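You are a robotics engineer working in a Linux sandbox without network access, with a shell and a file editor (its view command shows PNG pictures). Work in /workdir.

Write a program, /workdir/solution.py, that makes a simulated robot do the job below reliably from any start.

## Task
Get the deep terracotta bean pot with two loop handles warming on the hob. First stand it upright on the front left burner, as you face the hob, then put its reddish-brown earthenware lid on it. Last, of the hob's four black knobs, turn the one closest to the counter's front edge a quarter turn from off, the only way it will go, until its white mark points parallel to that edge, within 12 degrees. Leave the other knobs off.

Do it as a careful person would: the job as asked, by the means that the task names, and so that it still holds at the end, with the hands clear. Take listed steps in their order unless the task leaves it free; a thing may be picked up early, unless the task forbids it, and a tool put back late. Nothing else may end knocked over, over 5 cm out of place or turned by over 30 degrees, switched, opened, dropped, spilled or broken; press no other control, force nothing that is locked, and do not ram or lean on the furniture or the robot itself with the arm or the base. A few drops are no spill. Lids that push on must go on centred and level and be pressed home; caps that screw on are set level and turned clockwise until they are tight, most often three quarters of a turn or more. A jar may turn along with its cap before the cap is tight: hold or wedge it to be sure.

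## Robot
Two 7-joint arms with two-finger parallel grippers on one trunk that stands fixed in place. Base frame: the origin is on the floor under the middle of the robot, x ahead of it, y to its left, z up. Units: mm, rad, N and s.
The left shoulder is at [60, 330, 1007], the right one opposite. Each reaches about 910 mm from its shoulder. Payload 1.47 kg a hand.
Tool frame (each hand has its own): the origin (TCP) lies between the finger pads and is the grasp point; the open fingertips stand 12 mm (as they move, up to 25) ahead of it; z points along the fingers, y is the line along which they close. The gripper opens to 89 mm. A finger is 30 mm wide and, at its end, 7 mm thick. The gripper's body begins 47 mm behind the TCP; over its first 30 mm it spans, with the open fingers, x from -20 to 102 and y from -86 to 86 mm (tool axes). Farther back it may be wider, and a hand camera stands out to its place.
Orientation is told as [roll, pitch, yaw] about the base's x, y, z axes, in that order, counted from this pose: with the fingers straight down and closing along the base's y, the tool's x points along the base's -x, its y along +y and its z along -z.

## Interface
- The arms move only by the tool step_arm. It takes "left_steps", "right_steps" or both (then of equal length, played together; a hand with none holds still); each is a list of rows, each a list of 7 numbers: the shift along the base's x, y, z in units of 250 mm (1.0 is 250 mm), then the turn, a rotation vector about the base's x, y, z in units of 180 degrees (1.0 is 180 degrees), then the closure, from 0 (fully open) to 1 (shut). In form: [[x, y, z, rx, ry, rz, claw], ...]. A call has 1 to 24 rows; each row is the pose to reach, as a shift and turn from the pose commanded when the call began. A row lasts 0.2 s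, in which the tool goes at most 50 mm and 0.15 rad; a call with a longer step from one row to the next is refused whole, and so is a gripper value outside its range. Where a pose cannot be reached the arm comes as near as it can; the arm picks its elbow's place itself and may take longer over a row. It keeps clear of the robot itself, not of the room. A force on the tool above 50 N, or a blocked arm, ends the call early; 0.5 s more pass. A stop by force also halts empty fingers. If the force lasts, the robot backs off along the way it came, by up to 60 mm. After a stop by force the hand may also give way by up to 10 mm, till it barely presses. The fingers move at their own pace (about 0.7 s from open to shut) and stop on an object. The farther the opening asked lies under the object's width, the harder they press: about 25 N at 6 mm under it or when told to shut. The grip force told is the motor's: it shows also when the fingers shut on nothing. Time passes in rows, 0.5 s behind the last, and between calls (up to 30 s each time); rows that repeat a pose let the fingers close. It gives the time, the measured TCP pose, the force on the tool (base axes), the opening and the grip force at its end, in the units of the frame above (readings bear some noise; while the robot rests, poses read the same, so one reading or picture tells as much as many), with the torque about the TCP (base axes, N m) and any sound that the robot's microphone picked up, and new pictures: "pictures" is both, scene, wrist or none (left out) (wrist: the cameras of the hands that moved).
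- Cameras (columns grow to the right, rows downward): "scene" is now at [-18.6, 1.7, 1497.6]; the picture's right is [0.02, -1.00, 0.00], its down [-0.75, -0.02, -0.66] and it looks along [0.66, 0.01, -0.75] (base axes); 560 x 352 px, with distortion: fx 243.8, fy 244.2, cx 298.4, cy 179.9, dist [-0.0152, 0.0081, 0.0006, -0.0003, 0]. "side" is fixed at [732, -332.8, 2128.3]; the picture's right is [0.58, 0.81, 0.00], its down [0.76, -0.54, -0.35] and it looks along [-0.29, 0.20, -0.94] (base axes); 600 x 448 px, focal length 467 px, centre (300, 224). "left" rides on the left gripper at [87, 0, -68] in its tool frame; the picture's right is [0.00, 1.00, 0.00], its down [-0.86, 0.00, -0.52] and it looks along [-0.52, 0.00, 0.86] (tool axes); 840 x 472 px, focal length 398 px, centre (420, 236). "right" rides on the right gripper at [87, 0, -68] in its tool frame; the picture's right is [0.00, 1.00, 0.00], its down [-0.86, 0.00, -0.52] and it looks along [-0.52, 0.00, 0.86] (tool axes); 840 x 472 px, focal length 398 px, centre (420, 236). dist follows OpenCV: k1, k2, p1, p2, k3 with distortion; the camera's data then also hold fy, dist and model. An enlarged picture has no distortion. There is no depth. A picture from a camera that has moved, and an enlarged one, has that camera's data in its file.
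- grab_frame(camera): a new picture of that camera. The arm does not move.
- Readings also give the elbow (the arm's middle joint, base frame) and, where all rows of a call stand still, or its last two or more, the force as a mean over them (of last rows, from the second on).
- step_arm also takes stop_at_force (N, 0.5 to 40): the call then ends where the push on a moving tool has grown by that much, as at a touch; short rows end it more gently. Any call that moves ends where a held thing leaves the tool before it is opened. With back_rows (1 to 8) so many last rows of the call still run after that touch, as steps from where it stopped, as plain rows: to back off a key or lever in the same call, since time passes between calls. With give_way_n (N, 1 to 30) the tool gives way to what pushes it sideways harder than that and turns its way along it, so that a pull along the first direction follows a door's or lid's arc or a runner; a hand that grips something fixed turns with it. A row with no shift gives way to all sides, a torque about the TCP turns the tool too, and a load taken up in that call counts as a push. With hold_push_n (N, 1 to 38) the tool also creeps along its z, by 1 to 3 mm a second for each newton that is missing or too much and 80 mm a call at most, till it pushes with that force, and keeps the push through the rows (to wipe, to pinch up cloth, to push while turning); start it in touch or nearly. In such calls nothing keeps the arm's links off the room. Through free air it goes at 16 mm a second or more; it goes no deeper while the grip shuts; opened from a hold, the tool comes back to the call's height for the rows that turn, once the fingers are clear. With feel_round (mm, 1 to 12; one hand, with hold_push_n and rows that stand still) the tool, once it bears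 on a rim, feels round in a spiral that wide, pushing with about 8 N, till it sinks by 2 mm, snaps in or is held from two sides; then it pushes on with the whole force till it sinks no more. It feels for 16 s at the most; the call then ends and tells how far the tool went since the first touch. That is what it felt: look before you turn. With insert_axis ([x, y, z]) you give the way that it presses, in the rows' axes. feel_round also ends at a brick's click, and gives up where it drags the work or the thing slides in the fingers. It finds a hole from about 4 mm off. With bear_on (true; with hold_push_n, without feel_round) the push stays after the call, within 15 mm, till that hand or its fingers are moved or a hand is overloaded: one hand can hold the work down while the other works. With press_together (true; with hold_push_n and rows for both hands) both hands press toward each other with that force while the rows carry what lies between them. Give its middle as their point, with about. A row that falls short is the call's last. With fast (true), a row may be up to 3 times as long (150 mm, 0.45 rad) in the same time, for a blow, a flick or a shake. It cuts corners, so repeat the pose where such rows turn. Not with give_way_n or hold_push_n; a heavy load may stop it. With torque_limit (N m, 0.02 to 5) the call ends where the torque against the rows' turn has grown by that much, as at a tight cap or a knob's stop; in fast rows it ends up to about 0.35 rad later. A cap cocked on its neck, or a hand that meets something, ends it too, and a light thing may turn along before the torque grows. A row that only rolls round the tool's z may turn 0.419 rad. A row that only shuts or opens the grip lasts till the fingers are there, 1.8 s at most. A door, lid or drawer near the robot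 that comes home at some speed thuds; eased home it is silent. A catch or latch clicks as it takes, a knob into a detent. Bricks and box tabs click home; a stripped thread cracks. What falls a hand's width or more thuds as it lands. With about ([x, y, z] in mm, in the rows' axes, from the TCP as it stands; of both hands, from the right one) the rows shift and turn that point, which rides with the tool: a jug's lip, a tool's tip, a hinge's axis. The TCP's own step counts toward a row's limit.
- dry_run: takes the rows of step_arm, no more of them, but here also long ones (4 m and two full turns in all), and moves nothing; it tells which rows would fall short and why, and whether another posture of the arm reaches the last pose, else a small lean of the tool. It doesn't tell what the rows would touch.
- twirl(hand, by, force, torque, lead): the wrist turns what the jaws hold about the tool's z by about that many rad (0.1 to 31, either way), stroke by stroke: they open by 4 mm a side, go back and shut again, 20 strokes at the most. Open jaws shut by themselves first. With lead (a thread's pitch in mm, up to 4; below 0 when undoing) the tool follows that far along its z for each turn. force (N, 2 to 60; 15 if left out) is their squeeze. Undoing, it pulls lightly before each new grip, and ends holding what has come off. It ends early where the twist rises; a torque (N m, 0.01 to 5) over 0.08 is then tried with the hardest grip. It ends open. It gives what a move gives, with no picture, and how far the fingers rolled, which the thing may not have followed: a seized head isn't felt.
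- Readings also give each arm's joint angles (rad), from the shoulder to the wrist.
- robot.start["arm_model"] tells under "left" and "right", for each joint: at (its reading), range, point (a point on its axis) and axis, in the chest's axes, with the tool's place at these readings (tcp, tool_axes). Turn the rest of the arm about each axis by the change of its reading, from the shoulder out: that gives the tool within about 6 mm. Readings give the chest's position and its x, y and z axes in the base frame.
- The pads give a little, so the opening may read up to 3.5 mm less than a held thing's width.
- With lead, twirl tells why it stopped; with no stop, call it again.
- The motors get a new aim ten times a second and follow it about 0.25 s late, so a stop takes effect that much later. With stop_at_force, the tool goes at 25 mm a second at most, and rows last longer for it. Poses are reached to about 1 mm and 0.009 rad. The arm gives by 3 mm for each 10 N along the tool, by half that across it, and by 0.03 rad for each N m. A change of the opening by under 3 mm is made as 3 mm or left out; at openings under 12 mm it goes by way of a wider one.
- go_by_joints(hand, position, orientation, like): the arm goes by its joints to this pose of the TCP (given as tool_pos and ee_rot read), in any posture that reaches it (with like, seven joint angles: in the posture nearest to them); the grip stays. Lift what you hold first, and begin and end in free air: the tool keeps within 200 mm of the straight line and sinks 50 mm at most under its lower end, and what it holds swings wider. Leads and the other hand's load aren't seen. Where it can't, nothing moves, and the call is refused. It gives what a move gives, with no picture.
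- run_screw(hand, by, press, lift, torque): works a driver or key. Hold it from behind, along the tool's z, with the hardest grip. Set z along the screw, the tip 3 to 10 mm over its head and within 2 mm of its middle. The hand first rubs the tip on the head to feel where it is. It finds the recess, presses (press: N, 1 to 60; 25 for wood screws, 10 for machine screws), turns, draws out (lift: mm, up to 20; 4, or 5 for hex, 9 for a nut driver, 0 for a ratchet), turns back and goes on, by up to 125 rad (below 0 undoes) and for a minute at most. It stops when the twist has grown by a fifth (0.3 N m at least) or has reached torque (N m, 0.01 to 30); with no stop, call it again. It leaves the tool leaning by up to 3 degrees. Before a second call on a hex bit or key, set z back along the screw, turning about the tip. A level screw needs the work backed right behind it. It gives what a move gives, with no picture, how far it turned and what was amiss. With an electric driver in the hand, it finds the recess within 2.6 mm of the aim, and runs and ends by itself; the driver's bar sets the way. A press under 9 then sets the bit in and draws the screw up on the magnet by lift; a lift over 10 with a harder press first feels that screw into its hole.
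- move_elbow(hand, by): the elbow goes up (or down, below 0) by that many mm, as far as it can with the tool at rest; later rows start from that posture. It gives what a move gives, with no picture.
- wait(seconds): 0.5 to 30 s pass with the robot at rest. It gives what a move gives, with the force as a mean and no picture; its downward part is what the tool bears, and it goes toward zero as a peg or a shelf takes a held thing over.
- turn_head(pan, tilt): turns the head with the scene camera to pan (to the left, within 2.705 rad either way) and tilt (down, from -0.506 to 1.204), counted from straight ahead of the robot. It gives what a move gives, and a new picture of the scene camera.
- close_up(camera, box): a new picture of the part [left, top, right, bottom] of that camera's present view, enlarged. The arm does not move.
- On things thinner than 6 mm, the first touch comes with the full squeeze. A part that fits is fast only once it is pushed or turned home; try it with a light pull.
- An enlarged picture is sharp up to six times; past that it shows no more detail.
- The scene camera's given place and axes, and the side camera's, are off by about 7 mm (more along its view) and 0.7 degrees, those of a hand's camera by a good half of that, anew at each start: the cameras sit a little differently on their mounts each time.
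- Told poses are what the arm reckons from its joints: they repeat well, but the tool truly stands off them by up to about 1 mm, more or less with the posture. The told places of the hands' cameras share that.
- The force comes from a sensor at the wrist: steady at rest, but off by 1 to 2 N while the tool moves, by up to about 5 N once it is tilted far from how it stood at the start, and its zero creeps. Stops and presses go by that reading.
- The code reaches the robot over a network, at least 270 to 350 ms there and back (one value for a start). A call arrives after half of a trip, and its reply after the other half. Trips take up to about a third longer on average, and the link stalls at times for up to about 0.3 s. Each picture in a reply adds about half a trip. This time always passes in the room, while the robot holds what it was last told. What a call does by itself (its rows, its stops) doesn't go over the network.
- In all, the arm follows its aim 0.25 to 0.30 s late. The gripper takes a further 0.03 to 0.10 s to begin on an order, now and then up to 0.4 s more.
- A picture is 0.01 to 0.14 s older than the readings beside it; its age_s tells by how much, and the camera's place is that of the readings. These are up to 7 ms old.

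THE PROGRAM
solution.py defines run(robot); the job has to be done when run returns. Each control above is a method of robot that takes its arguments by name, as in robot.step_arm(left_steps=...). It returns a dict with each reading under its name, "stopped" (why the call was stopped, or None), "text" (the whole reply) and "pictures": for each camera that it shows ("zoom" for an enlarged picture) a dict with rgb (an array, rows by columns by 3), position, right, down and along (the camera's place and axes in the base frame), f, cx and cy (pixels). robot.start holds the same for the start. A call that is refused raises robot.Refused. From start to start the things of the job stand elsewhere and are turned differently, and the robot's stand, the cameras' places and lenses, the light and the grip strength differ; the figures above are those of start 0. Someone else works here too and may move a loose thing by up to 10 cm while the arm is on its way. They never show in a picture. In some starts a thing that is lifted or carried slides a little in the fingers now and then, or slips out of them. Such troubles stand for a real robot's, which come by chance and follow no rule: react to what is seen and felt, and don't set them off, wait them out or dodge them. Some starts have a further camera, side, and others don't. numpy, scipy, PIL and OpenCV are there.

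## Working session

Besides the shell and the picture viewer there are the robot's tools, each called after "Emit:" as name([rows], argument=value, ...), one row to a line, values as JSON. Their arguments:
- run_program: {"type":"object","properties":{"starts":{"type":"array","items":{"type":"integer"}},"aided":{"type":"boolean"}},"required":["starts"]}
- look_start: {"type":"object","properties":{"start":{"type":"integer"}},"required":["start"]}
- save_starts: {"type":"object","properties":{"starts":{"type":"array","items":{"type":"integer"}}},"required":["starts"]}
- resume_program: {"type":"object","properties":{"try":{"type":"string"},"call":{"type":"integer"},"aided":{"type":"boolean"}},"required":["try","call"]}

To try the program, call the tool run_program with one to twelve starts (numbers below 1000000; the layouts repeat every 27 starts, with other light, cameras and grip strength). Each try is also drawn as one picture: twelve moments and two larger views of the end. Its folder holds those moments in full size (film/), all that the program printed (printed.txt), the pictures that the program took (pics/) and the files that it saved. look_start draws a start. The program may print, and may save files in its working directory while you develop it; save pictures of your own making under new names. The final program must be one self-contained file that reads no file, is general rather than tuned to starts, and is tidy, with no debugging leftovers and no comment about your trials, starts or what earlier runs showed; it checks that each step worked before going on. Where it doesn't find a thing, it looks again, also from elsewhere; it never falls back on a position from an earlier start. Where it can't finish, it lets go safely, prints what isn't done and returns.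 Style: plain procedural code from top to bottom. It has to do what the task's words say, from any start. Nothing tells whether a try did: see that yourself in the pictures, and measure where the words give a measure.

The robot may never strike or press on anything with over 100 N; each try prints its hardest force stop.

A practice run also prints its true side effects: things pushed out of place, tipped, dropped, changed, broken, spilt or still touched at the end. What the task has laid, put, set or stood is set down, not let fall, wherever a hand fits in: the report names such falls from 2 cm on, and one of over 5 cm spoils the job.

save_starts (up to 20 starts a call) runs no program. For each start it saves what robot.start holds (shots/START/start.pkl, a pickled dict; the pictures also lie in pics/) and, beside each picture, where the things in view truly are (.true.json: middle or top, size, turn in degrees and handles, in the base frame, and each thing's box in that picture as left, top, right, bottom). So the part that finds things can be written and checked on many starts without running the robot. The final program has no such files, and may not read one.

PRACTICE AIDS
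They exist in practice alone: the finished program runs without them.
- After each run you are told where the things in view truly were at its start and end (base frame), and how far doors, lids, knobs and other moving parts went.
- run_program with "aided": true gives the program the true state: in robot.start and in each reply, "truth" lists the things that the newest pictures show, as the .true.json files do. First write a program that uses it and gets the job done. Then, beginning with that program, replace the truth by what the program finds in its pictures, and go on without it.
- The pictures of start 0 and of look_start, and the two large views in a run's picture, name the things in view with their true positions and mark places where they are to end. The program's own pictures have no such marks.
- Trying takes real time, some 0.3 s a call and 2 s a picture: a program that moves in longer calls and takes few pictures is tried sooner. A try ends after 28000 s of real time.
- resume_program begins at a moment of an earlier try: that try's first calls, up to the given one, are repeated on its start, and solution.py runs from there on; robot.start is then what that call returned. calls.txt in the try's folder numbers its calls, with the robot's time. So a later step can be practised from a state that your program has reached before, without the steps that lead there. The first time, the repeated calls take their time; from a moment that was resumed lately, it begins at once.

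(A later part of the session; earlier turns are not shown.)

Emit:
run_program(starts=[5,6,7,8,10,11], aided=true)

```text
start 5: the program ran to its end; ended at 194 s after 93 calls; force stops 0; side effects: none; picture: runs/009_start5/film.png
truly, at the start (base frame, mm): bean pot middle [600.0, -207.0, 1038.0], turned -90.0 degrees; hob front left ring top [600.0, 25.0, 978.0], turned -90.0 degrees; lid middle [565.0, 345.0, 951.0], turned 125.0 degrees; hob front left knob middle [540.0, -390.0, 950.0], turned to 0.0 degrees (shut 0.0, open 160.0); curtain ring middle [382.0, 103.0, 870.0], slid to 0.0 (shut 0.0, open 562.0); curtain ring middle [382.0, 17.0, 870.0], slid to 0.0 (shut 0.0, open 481.0); curtain ring middle [382.0, 245.0, 870.0], slid to 0.0 (shut 0.0, open 642.0); curtain ring middle [382.0, -206.0, 870.0], slid to 0.0 (shut 0.0, open 321.0); curtain ring middle [382.0, -102.0, 870.0], slid to 0.0 (shut 0.0, open 401.0); curtain ring middle [382.0, -338.0, 870.0], slid to 0.0 (shut 0.0, open 241.0); curtain ring middle [382.0, 358.0, 870.0], slid to 0.0 (shut 0.0, open 722.0)
truly, at the end (base frame, mm): bean pot middle [598.0, 27.0, 1038.0], turned -90.0 degrees; hob front left ring top [600.0, 25.0, 978.0], turned -90.0 degrees; lid middle [596.0, 28.0, 1119.0], turned 94.0 degrees; hob front left knob middle [540.0, -390.0, 950.0], turned to 89.5 degrees (shut 0.0, open 160.0); lid middle [752.0, -600.0, 1123.0], turned -95.0 degrees; lid middle [784.0, -514.0, 1123.0], turned -80.0 degrees; oil bottle middle [752.0, -600.0, 1029.0], turned -95.0 degrees; hob curtain middle [382.0, 499.0, 870.0], slid to 0.0 (shut 0.0, open 802.0); curtain ring middle [382.0, -565.0, 870.0], slid to 0.0 (shut 0.0, open 80.0); vinegar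 bottle middle [784.0, -514.0, 1029.0], turned -80.0 degrees; hob back left knob middle [660.0, -390.0, 950.0], turned to 0.0 degrees (shut 0.0, open 160.0); salt cellar middle [800.0, 375.0, 995.0], turned -90.0 degrees
truly, parts that move: hob front left knob turns from 0 (shut) to 160 (open) degrees: 0 at the start, 0 to 89.5 on the way, 89.5 at the end; curtain ring slides from 0 (shut) to 562 (open) mm: 0 at the start, 0 to 0 on the way, 0 at the end; curtain ring slides from 0 (shut) to 481 (open) mm: 0 at the start, 0 to 0 on the way, 0 at the end; curtain ring slides from 0 (shut) to 642 (open) mm: 0 at the start, 0 to 0 on the way, 0 at the end; curtain ring slides from 0 (shut) to 321 (open) mm: 0 at the start, 0 to 0 on the way, 0 at the end; curtain ring slides from 0 (shut) to 401 (open) mm: 0 at the start, 0 to 0 on the way, 0 at the end; curtain ring slides from 0 (shut) to 241 (open) mm: 0 at the start, 0 to 0 on the way, 0 at the end; curtain ring slides from 0 (shut) to 722 (open) mm: 0 at the start, 0 to 0 on the way, 0 at the end
stand_pot | #37 stopped in row 8 (left hand): the force on th   | put_lid | #67 stopped in row 10 (left hand): the force on t   | turn_knob | mark -0.4 | #82  click  | mark -91.0 calls 93 real 1494s

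start 6: the program ran to its end; ended at 243 s after 109 calls; force stops 0; side effects: none; picture: runs/009_start6/film.png
truly, at the start (base frame, mm): bean pot middle [650.0, -257.0, 1038.0], turned -90.0 degrees; hob front left ring top [650.0, -25.0, 978.0], turned -90.0 degrees; lid middle [618.0, 285.0, 951.0], turned 81.0 degrees; hob front left knob middle [590.0, -440.0, 950.0], turned to 0.0 degrees (shut 0.0, open 160.0); curtain ring middle [432.0, 52.0, 870.0], slid to 0.0 (shut 0.0, open 562.0); curtain ring middle [432.0, -33.0, 870.0], slid to 0.0 (shut 0.0, open 481.0); curtain ring middle [432.0, 195.0, 870.0], slid to 0.0 (shut 0.0, open 642.0); curtain ring middle [432.0, -152.0, 870.0], slid to 0.0 (shut 0.0, open 401.0)
truly, at the end (base frame, mm): bean pot middle [653.0, -28.0, 1038.0], turned -90.0 degrees; hob front left ring top [650.0, -25.0, 978.0], turned -90.0 degrees; lid middle [652.0, -27.0, 1119.0], turned 57.0 degrees; hob front left knob middle [590.0, -440.0, 950.0], turned to 90.1 degrees (shut 0.0, open 160.0); hob back left knob middle [710.0, -440.0, 950.0], turned to 0.0 degrees (shut 0.0, open 160.0)
truly, parts that move: hob front left knob turns from 0 (shut) to 160 (open) degrees: 0 at the start, 0 to 90.1 on the way, 90.1 at the end; curtain ring slides from 0 (shut) to 562 (open) mm: 0 at the start, 0 to 0 on the way, 0 at the end; curtain ring slides from 0 (shut) to 481 (open) mm: 0 at the start, 0 to 0 on the way, 0 at the end; curtain ring slides from 0 (shut) to 642 (open) mm: 0 at the start, 0 to 0 on the way, 0 at the end; curtain ring slides from 0 (shut) to 401 (open) mm: 0 at the start, 0 to 0 on the way, 0 at the end; hob curtain slides from 0 (shut) to 802 (open) mm: 0 at the start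, 0 to 0 on the way, 0 at the end; curtain ring slides from 0 (shut) to 722 (open) mm: 0 at the start, 0 to 0 on the way, 0 at the end; curtain ring slides from 0 (shut) to 80 (open) mm: 0 at the start, 0 to 0 on the way, 0 at the end
stand_pot | #37 stopped in row 8 (right hand): the force on t   | put_lid | put_lid | #83 stopped in row 10 (left hand): the force on t   | turn_knob | mark 0.1 | #98  click  | mark -90.0 calls 109 real 1843s

start 7: the program ran to its end; ended at 243 s after 109 calls; force stops 0; side effects: none; picture: runs/009_start7/film.png
truly, at the start (base frame, mm): bean pot middle [700.0, -207.0, 1038.0], turned -90.0 degrees; hob front left ring top [700.0, 25.0, 978.0], turned -90.0 degrees; lid middle [592.0, 368.0, 951.0], turned 63.0 degrees; hob front left knob middle [640.0, -390.0, 950.0], turned to 0.0 degrees (shut 0.0, open 160.0); curtain ring middle [482.0, 103.0, 870.0], slid to 0.0 (shut 0.0, open 562.0); curtain ring middle [482.0, 17.0, 870.0], slid to 0.0 (shut 0.0, open 481.0); curtain ring middle [482.0, 245.0, 870.0], slid to 0.0 (shut 0.0, open 642.0); curtain ring middle [482.0, -206.0, 870.0], slid to 0.0 (shut 0.0, open 321.0); curtain ring middle [482.0, -102.0, 870.0], slid to 0.0 (shut 0.0, open 401.0); curtain ring middle [482.0, -338.0, 870.0], slid to 0.0 (shut 0.0, open 241.0)
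truly, at the end (base frame, mm): bean pot middle [705.0, 24.0, 1038.0], turned -90.0 degrees; hob front left ring top [700.0, 25.0, 978.0], turned -90.0 degrees; lid middle [705.0, 23.0, 1119.0], turned 43.0 degrees; hob front left knob middle [640.0, -390.0, 950.0], turned to 89.5 degrees (shut 0.0, open 160.0); lid middle [870.0, -600.0, 1123.0], turned -95.0 degrees
truly, parts that move: hob front left knob turns from 0 (shut) to 160 (open) degrees: 0 at the start, 0 to 89.5 on the way, 89.5 at the end; curtain ring slides from 0 (shut) to 562 (open) mm: 0 at the start, 0 to 0 on the way, 0 at the end; curtain ring slides from 0 (shut) to 481 (open) mm: 0 at the start, 0 to 0 on the way, 0 at the end; curtain ring slides from 0 (shut) to 642 (open) mm: 0 at the start, 0 to 0 on the way, 0 at the end; curtain ring slides from 0 (shut) to 321 (open) mm: 0 at the start, 0 to 0 on the way, 0 at the end; curtain ring slides from 0 (shut) to 401 (open) mm: 0 at the start, 0 to 0 on the way, 0 at the end; curtain ring slides from 0 (shut) to 241 (open) mm: 0 at the start, 0 to 0 on the way, 0 at the end; hob curtain slides from 0 (shut) to 802 (open) mm: 0 at the start, 0 to 0 on the way, 0 at the end
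stand_pot | #37 stopped in row 8 (left hand): the force on th   | put_lid | put_lid | #83 stopped in row 10 (left hand): the force on t   | turn_knob | mark -1.1 | #98  click  | mark -88.1 calls 109 real 1850s

start 8: the program ran to its end; ended at 204 s after 93 calls; force stops 0; side effects: none; picture: runs/009_start8/film.png
truly, at the start (base frame, mm): bean pot middle [650.0, -257.0, 1038.0], turned -90.0 degrees; hob front left ring top [650.0, -25.0, 978.0], turned -90.0 degrees; lid middle [576.0, 241.0, 951.0], turned 120.0 degrees; hob front left knob middle [590.0, -440.0, 950.0], turned to 0.0 degrees (shut 0.0, open 160.0); curtain ring middle [432.0, 52.0, 870.0], slid to 0.0 (shut 0.0, open 562.0); curtain ring middle [432.0, -33.0, 870.0], slid to 0.0 (shut 0.0, open 481.0); curtain ring middle [432.0, 195.0, 870.0], slid to 0.0 (shut 0.0, open 642.0); curtain ring middle [432.0, -152.0, 870.0], slid to 0.0 (shut 0.0, open 401.0); curtain ring middle [432.0, 308.0, 870.0], slid to 0.0 (shut 0.0, open 722.0)
truly, at the end (base frame, mm): bean pot middle [650.0, -26.0, 1038.0], turned -90.0 degrees; hob front left ring top [650.0, -25.0, 978.0], turned -90.0 degrees; lid middle [649.0, -25.0, 1119.0], turned 99.0 degrees; hob front left knob middle [590.0, -440.0, 950.0], turned to 90.7 degrees (shut 0.0, open 160.0); lid middle [830.0, -650.0, 1123.0], turned -95.0 degrees; lid middle [862.0, -564.0, 1123.0], turned -80.0 degrees; hob back left knob middle [710.0, -440.0, 950.0], turned to 0.0 degrees (shut 0.0, open 160.0); oil bottle middle [830.0, -650.0, 1029.0], turned -95.0 degrees
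truly, parts that move: hob front left knob turns from 0 (shut) to 160 (open) degrees: 0 at the start, 0 to 90.7 on the way, 90.7 at the end; curtain ring slides from 0 (shut) to 562 (open) mm: 0 at the start, 0 to 0 on the way, 0 at the end; curtain ring slides from 0 (shut) to 481 (open) mm: 0 at the start, 0 to 0 on the way, 0 at the end; curtain ring slides from 0 (shut) to 642 (open) mm: 0 at the start, 0 to 0 on the way, 0 at the end; curtain ring slides from 0 (shut) to 401 (open) mm: 0 at the start, 0 to 0 on the way, 0 at the end; curtain ring slides from 0 (shut) to 722 (open) mm: 0 at the start, 0 to 0 on the way, 0 at the end; hob curtain slides from 0 (shut) to 802 (open) mm: 0 at the start, 0 to 0 on the way, 0 at the end; curtain ring slides from 0 (shut) to 80 (open) mm: 0 at the start, 0 to 0 on the way, 0 at the end
stand_pot | #37 stopped in row 8 (left hand): the force on th   | put_lid | #67 stopped in row 10 (left hand): the force on t   | turn_knob | mark -2.1 | #83  click  | mark -92.1 calls 93 real 1510s

start 10: the program ran to its end; ended at 205 s after 93 calls; force stops 0; side effects: none; picture: runs/009_start10/film.png
truly, at the start (base frame, mm): bean pot middle [700.0, -207.0, 1038.0], turned -90.0 degrees; hob front left ring top [700.0, 25.0, 978.0], turned -90.0 degrees; lid middle [680.0, 287.0, 951.0], turned -96.0 degrees; hob front left knob middle [640.0, -390.0, 950.0], turned to 0.0 degrees (shut 0.0, open 160.0); curtain ring middle [482.0, 17.0, 870.0], slid to 0.0 (shut 0.0, open 481.0); curtain ring middle [482.0, 103.0, 870.0], slid to 0.0 (shut 0.0, open 562.0); curtain ring middle [482.0, -565.0, 870.0], slid to 0.0 (shut 0.0, open 80.0); curtain ring middle [482.0, -102.0, 870.0], slid to 0.0 (shut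 0.0, open 401.0); curtain ring middle [482.0, 245.0, 870.0], slid to 0.0 (shut 0.0, open 642.0)
truly, at the end (base frame, mm): bean pot middle [698.0, 26.0, 1038.0], turned -90.0 degrees; hob front left ring top [700.0, 25.0, 978.0], turned -90.0 degrees; lid middle [697.0, 26.0, 1119.0], turned -117.0 degrees; hob front left knob middle [640.0, -390.0, 950.0], turned to 90.0 degrees (shut 0.0, open 160.0); curtain ring middle [482.0, -429.0, 870.0], slid to 0.0 (shut 0.0, open 160.0)
truly, parts that move: hob front left knob turns from 0 (shut) to 160 (open) degrees: 0 at the start, 0 to 90 on the way, 90 at the end; curtain ring slides from 0 (shut) to 481 (open) mm: 0 at the start, 0 to 0 on the way, 0 at the end; curtain ring slides from 0 (shut) to 562 (open) mm: 0 at the start, 0 to 0 on the way, 0 at the end; curtain ring slides from 0 (shut) to 80 (open) mm: 0 at the start, 0 to 0 on the way, 0 at the end; curtain ring slides from 0 (shut) to 401 (open) mm: 0 at the start, 0 to 0 on the way, 0 at the end; curtain ring slides from 0 (shut) to 642 (open) mm: 0 at the start, 0 to 0 on the way, 0 at the end; hob curtain slides from 0 (shut) to 802 (open) mm: 0 at the start, 0 to 0 on the way, 0 at the end; curtain ring slides from 0 (shut) to 722 (open) mm: 0 at the start, 0 to 0 on the way, 0 at the end
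stand_pot | #37 stopped in row 8 (right hand): the force on t   | put_lid | #67 stopped in row 10 (left hand): the force on t   | turn_knob | mark -1.6 | #82  click  | mark -89.0 calls 93 real 1575s

start 11: the program ran to its end; ended at 257 s after 131 calls; force stops 0; side effects: none; picture: runs/009_start11/film.png
truly, at the start (base frame, mm): bean pot middle [600.0, -157.0, 1038.0], turned -90.0 degrees; hob front left ring top [600.0, 75.0, 978.0], turned -90.0 degrees; lid middle [552.0, 369.0, 951.0], turned -167.0 degrees; hob front left knob middle [540.0, -340.0, 950.0], turned to 0.0 degrees (shut 0.0, open 160.0); curtain ring middle [382.0, 67.0, 870.0], slid to 0.0 (shut 0.0, open 481.0); curtain ring middle [382.0, -156.0, 870.0], slid to 0.0 (shut 0.0, open 321.0); curtain ring middle [382.0, 153.0, 870.0], slid to 0.0 (shut 0.0, open 562.0); curtain ring middle [382.0, -288.0, 870.0], slid to 0.0 (shut 0.0, open 241.0); curtain ring middle [382.0, -52.0, 870.0], slid to 0.0 (shut 0.0, open 401.0); curtain ring middle [382.0, -379.0, 870.0], slid to 0.0 (shut 0.0, open 160.0); curtain ring middle [382.0, 295.0, 870.0], slid to 0.0 (shut 0.0, open 642.0); hob back left knob middle [660.0, -340.0, 950.0], turned to 0.0 degrees (shut 0.0, open 160.0)
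truly, at the end (base frame, mm): bean pot middle [604.0, 75.0, 1038.0], turned -90.0 degrees; hob front left ring top [600.0, 75.0, 978.0], turned -90.0 degrees; lid middle [604.0, 76.0, 1119.0], turned 164.0 degrees; hob front left knob middle [540.0, -340.0, 950.0], turned to 90.1 degrees (shut 0.0, open 160.0); lid middle [774.0, -550.0, 1123.0], turned -95.0 degrees; lid middle [806.0, -464.0, 1123.0], turned -80.0 degrees; oil bottle middle [774.0, -550.0, 1029.0], turned -95.0 degrees; salt cellar middle [800.0, 425.0, 995.0], turned -90.0 degrees
truly, parts that move: hob front left knob turns from 0 (shut) to 160 (open) degrees: 0 at the start, 0 to 90.1 on the way, 90.1 at the end; curtain ring slides from 0 (shut) to 481 (open) mm: 0 at the start, 0 to 0 on the way, 0 at the end; curtain ring slides from 0 (shut) to 321 (open) mm: 0 at the start, 0 to 0 on the way, 0 at the end; curtain ring slides from 0 (shut) to 562 (open) mm: 0 at the start, 0 to 0 on the way, 0 at the end; curtain ring slides from 0 (shut) to 241 (open) mm: 0 at the start, 0 to 0 on the way, 0 at the end; curtain ring slides from 0 (shut) to 401 (open) mm: 0 at the start, 0 to 0 on the way, 0 at the end; curtain ring slides from 0 (shut) to 160 (open) mm: 0 at the start, 0 to 0 on the way, 0 at the end; curtain ring slides from 0 (shut) to 642 (open) mm: 0 at the start, 0 to 0 on the way, 0 at the end
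stand_pot | #37 stopped in row 8 (right hand): the force on t   | put_lid | put_lid | #77 stopped in row 4 (left hand): the held thing    | put_lid | #105 stopped in row 9 (left hand): the force on th   | turn_knob | mark 0.0 | #120  click  | mark -90.0 calls 131 real 1911s
```

```bash
cd /workdir; for s in 6 7 11; do echo "--- $s"; awk '/== put_lid/{n++} n>=1 && !/fingers/' runs/009_start$s/log.txt | sed 's/bean pot.*lid \[/lid [/' | grep -v go_by | cut -c1-130 | awk '/== turn_knob/{exit} {print}' | head -$([ $s = 11 ] && echo 62 || echo 14); done; echo; for r in runs/009_*; do grep "fit hob" $r/log.txt | cut -c1-100; done
```

```text
--- 6
== put_lid
52 t=122 step_arm  l [541.0, 291.7, 1070.3] F[-0.1, -0.1, -0.1] w54.1   
53 t=122 grab_frame left lid [618.0, 285.0, 951.0] y81.0 t0   
    fit lid [618.3 284.3 930.9] yaw -4.7 sup 0.93 moved 1.0 err [ 0.3 -0.7  0.9]
54 t=126 step_arm  l [584.3, 286.6, 1016.0] F[-0.1, -0.3, -0.1] w54.1   
55 t=126 grab_frame left lid [539.0, 263.0, 951.0] y80.0 t0   
    fit lid [617.8 284.5 929.8] yaw -4.7 sup 0.02 moved 1.2 err [78.8 21.5 -0.2]
56 t=128 step_arm  l [584.0, 286.7, 1015.8] F[-0.4, 0.0, -0.2] w54.1   
57 t=130 step_arm  l [510.5, 292.6, 1110.0] F[-0.1, 0.1, -0.3] w54.1   
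58 t=132 step_arm  l [510.1, 292.7, 1214.1] F[-0.1, -0.2, -0.3] w88.8   
60 t=135 turn_head  lid [539.0, 263.0, 951.0] y80.0 t0   
    fit pot [645.7 -27.1 981.3] yaw -0.2 sup 1.00 moved 7.9 err [-7.3  0.9  3.3]
61 t=140 step_arm  l [568.2, 20.2, 1222.2] F[0.1, -0.2, -0.2] w88.8   
62 t=140 grab_frame left lid [539.0, 263.0, 951.0] y80.0 t0   
--- 7
== put_lid
52 t=122 step_arm  l [517.1, 362.6, 1071.4] F[-0.4, 0.7, -1.7] w54.0   
53 t=122 grab_frame left lid [592.0, 368.0, 951.0] y63.0 t0   
    fit lid [594.2 368.2 931.3] yaw 4.1 sup 0.93 moved 0.9 err [2.2 0.2 1.3]
54 t=126 step_arm  l [559.0, 366.3, 1015.5] F[-0.5, 0.5, -1.7] w54.0   
55 t=126 grab_frame left lid [590.0, 277.0, 951.0] y62.0 t0   
    fit lid [595.1 366.2 932.7] yaw 4.1 sup 0.01 moved 2.6 err [ 5.1 89.2  2.7]
56 t=128 step_arm  l [558.9, 366.3, 1015.5] F[-0.4, 0.6, -1.7] w54.0   
57 t=130 step_arm  l [485.8, 361.1, 1110.0] F[-0.2, 0.7, -2.0] w54.0   
58 t=131 step_arm  l [485.1, 362.0, 1215.5] F[-0.5, 0.9, -2.0] w88.7   
60 t=135 turn_head  lid [590.0, 277.0, 951.0] y62.0 t0   
    fit pot [696.7  27.1 977.5] yaw -0.1 sup 0.96 moved 4.0 err [-8.3  3.1 -0.5]
61 t=139 step_arm  l [615.1, 67.2, 1218.2] F[-0.5, 0.5, -2.6] w88.7   
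62 t=139 grab_frame left lid [590.0, 277.0, 951.0] y62.0 t0   
--- 11
== put_lid
52 t=112 step_arm  l [475.6, 364.3, 1069.8] F[-0.7, 0.3, 0.5] w54.1   
53 t=112 grab_frame left lid [552.0, 369.0, 951.0] y-167.0 t0   
    fit lid [552.5 370.6 930.2] yaw 4.7 sup 0.96 moved 0.6 err [0.5 1.6 0.2]
54 t=116 step_arm  l [518.3, 367.9, 1015.4] F[0.0, 1.0, 0.6] w54.1   
55 t=116 grab_frame left lid [592.0, 336.0, 951.0] y-168.0 t0   
    fit lid [558.9 363.  931.9] yaw 4.7 sup 0.03 moved 10.1 err [-33.1  27.    1.9]
56 t=117 step_arm  l [517.8, 367.7, 1015.0] F[-0.2, 0.4, 0.4] w54.1   
57 t=120 step_arm  l [444.1, 362.0, 1110.4] F[-0.9, 0.1, 0.1] w54.1   
58 t=121 step_arm  l [444.3, 362.6, 1214.5] F[0.0, 0.3, 0.5] w88.8   
60 t=124 turn_head  lid [592.0, 336.0, 951.0] y-168.0 t0   
    fit pot [597.8  75.7 970.5] yaw 0.5 sup 0.99 moved 27.7 err [-6.2  0.7 -7.5]
61 t=127 step_arm  l [516.8, 113.2, 1211.6] F[0.0, 0.1, 0.5] w88.8   
62 t=127 grab_frame left lid [592.0, 336.0, 951.0] y-168.0 t0   
    fit pot [604.7  76.3 979. ] yaw 0.0 sup 0.99 moved 2.6 err [0.7 1.3 1. ]
    lid_on None
63 t=130 step_arm  l [516.7, 114.2, 1214.2] F[-0.6, 0.1, 0.5] w88.8   
65 t=133 turn_head  lid [592.0, 336.0, 951.0] y-168.0 t0   
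    fit lid [604.8 342.4 901. ] yaw 0.5 sup 1.00 moved 36.4 err [ 12.8   6.4 -29. ]
66 t=138 step_arm  l [513.8, 341.5, 1142.1] F[-0.2, -0.2, 0.7] w88.8   
67 t=138 grab_frame left lid [592.0, 336.0, 951.0] y-168.0 t0   
    fit lid [593.3 337.  930.5] yaw 1.3 sup 1.00 moved 1.7 err [1.3 1.  0.5]
== put_lid
68 t=143 step_arm  l [515.5, 335.7, 1069.8] F[-0.2, -0.4, 0.2] w54.1   
69 t=143 grab_frame left lid [592.0, 336.0, 951.0] y-168.0 t0   
    fit lid [593.1 337.1 930.4] yaw 0.7 sup 0.96 moved 0.2 err [1.1 1.1 0.4]
70 t=147 step_arm  l [558.4, 337.0, 1014.6] F[-0.3, 0.2, 0.7] w54.1   
71 t=147 grab_frame left lid [592.0, 336.0, 951.0] y-168.0 t0   
    fit lid [593.  336.6 929.7] yaw 0.7 sup 0.85 moved 0.9 err [ 1.   0.6 -0.3]
72 t=151 step_arm  l [589.3, 336.0, 974.7] F[-0.3, 0.2, 0.4] w54.1   
73 t=151 grab_frame left lid [592.0, 336.0, 951.0] y-168.0 t0   
    fit lid [592.9 336.4 929. ] yaw 0.7 sup 0.97 moved 0.7 err [ 0.9  0.4 -1. ]
74 t=153 step_arm  l [589.1, 336.1, 974.6] F[-0.7, 0.1, 0.4] w31.7   
75 t=154 step_arm  l [589.3, 335.9, 989.7] F[0.1, -0.1, -1.7] w31.7   
76 t=154 grab_frame left lid [592.0, 336.0, 966.0] y-168.0 t0   
    fit lid [592.8 337.  944.5] yaw 0.7 sup 1.00 moved 0.7 err [ 0.8  1.  -0.5]
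77 t=156 step_arm  l [589.0, 336.3, 1071.6] F[-0.3, 0.2, 0.1] w0.0 stopped in row 4 (left hand): the held thing left the tool; the
78 t=158 step_arm  l [589.1, 336.1, 1071.9] F[-0.3, -0.1, 0.3] w54.1   
79 t=160 step_arm  l [514.6, 335.3, 1164.4] F[-0.7, -0.2, -0.1] w54.1   
80 t=161 step_arm  l [514.2, 335.0, 1215.2] F[0.1, 0.0, 0.2] w88.8   
82 t=164 turn_head  lid [592.0, 335.0, 951.0] y-170.0 t0   
    fit pot [598.9  75.7 969.2] yaw 0.5 sup 0.99 moved 17.1 err [-5.1  0.7 -8.8]
83 t=167 step_arm  l [517.3, 114.0, 1209.2] F[0.1, 0.0, 0.0] w88.8   
84 t=167 grab_frame left lid [592.0, 335.0, 951.0] y-170.0 t0   
    fit pot [604.4  76.1 979. ] yaw 0.1 sup 0.98 moved 1.3 err [0.4 1.1 1. ]
    lid_on None
85 t=171 step_arm  l [517.5, 114.4, 1214.7] F[-0.2, 0.2, 0.1] w88.8   
87 t=174 turn_head  lid [592.0, 335.0, 951.0] y-170.0 t0   
    fit lid [605.7 342.4 900.4] yaw 0.5 sup 1.00 moved 37.5 err [ 13.7   7.4 -29.6]
88 t=177 step_arm  l [516.5, 340.5, 1140.2] F[-0.5, -0.3, 0.2] w88.8   
89 t=177 grab_frame left lid [592.0, 335.0, 951.0] y-170.0 t0   
    fit lid [593.8 336.8 930.6] yaw 0.9 sup 1.00 moved 3.1 err [1.8 1.8 0.6]
== put_lid
90 t=182 step_arm  l [514.9, 336.1, 1070.0] F[-0.3, -0.1, 0.6] w54.1   
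91 t=182 grab_frame left lid [592.0, 335.0, 951.0] y-170.0 t0   
    fit lid [593.1 336.9 930.3] yaw 0.7 sup 0.97 moved 0.8 err [1.1 1.9 0.3]
92 t=186 step_arm  l [559.0, 335.9, 1015.1] F[0.0, 0.4, 0.5] w54.1   
93 t=186 grab_frame left lid [592.0, 335.0, 951.0] y-170.0 t0   
    fit lid [593.2 336.3 929.8] yaw 0.7 sup 0.85 moved 0.7 err [ 1.2  1.3 -0.2]
94 t=189 step_arm  l [589.0, 336.5, 975.2] F[-0.4, 0.3, 0.7] w54.1   
95 t=189 grab_frame left lid [592.0, 335.0, 951.0] y-170.0 t0   
    fit lid [593.1 336.  929.3] yaw 0.7 sup 0.95 moved 0.6 err [ 1.1  1.  -0.7]

    fit hob [687.   35.2 987.4] yaw 0.0 sup 0.75 moved 13.3 err [-13.   10.2   9.4]
    fit hob [697.9  25.8 977. ] yaw -0.0 sup 0.58 moved 5.1 err [-2.1  0.8 -1. ]
    fit hob [701.6  24.9 981.2] yaw -0.2 sup 0.65 moved 5.6 err [ 1.6 -0.1  3.2]
    fit hob [702.7  24.9 981.4] yaw -0.4 sup 0.62 moved 6.6 err [ 2.7 -0.1  3.4]
    fit hob [601.7  73.  964.9] yaw 0.0 sup 0.77 moved 4.1 err [  1.7  -2.  -13.1]
    fit hob [601.6  75.6 979.1] yaw 0.5 sup 0.59 moved 2.9 err [1.6 0.6 1.1]
    fit hob [597.4  75.  979.9] yaw 0.2 sup 0.68 moved 4.3 err [-2.6 -0.   1.9]
    fit hob [597.2  74.9 979.2] yaw 0.2 sup 0.67 moved 4.4 err [-2.8 -0.1  1.2]
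    fit hob [608.2  21.6 982.5] yaw 0.0 sup 0.77 moved 4.3 err [ 8.2 -3.4  4.5]
    fit hob [597.6  26.  976.5] yaw -0.5 sup 0.63 moved 3.4 err [-2.4  1.  -1.5]
    fit hob [598.9  23.8 979.1] yaw 0.1 sup 0.65 moved 3.6 err [-1.1 -1.2  1.1]
    fit hob [598.5  24.1 978.6] yaw 0.1 sup 0.68 moved 2.9 err [-1.5 -0.9  0.6]
    fit hob [645.1 -26.6 980.1] yaw 0.0 sup 0.77 moved 1.2 err [-4.9 -1.6  2.1]
    fit hob [650.7 -27.3 979. ] yaw -0.2 sup 0.63 moved 3.1 err [ 0.7 -2.3  1. ]
    fit hob [649.8 -25.3 978.3] yaw 0.1 sup 0.65 moved 2.3 err [-0.2 -0.3  0.3]
    fit hob [649.8 -25.3 978.4] yaw 0.1 sup 0.66 moved 2.3 err [-0.2 -0.3  0.4]
    fit hob [696.6  29.6 977.8] yaw 0.0 sup 0.76 moved 12.7 err [-3.4  4.6 -0.2]
    fit hob [702.5  23.9 980.7] yaw -0.1 sup 0.60 moved 4.3 err [ 2.5 -1.1  2.7]
    fit hob [704.   25.3 981. ] yaw -0.5 sup 0.65 moved 2.1 err [4.  0.3 3. ]
    fit hob [704.1  25.3 980.6] yaw -0.5 sup 0.65 moved 2.2 err [4.1 0.3 2.6]
    fit hob [650.8 -24.6 997.3] yaw 0.0 sup 0.77 moved 3.3 err [ 0.8  0.4 19.3]
    fit hob [648.8 -26.4 976.9] yaw -0.0 sup 0.62 moved 1.9 err [-1.2 -1.4 -1.1]
    fit hob [649.5 -26.5 978. ] yaw 0.0 sup 0.73 moved 1.3 err [-0.5 -1.5  0. ]
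    fit hob [648.8 -26.7 973.5] yaw -0.0 sup 0.66 moved 3.5 err [-1.2 -1.7 -4.5]
```

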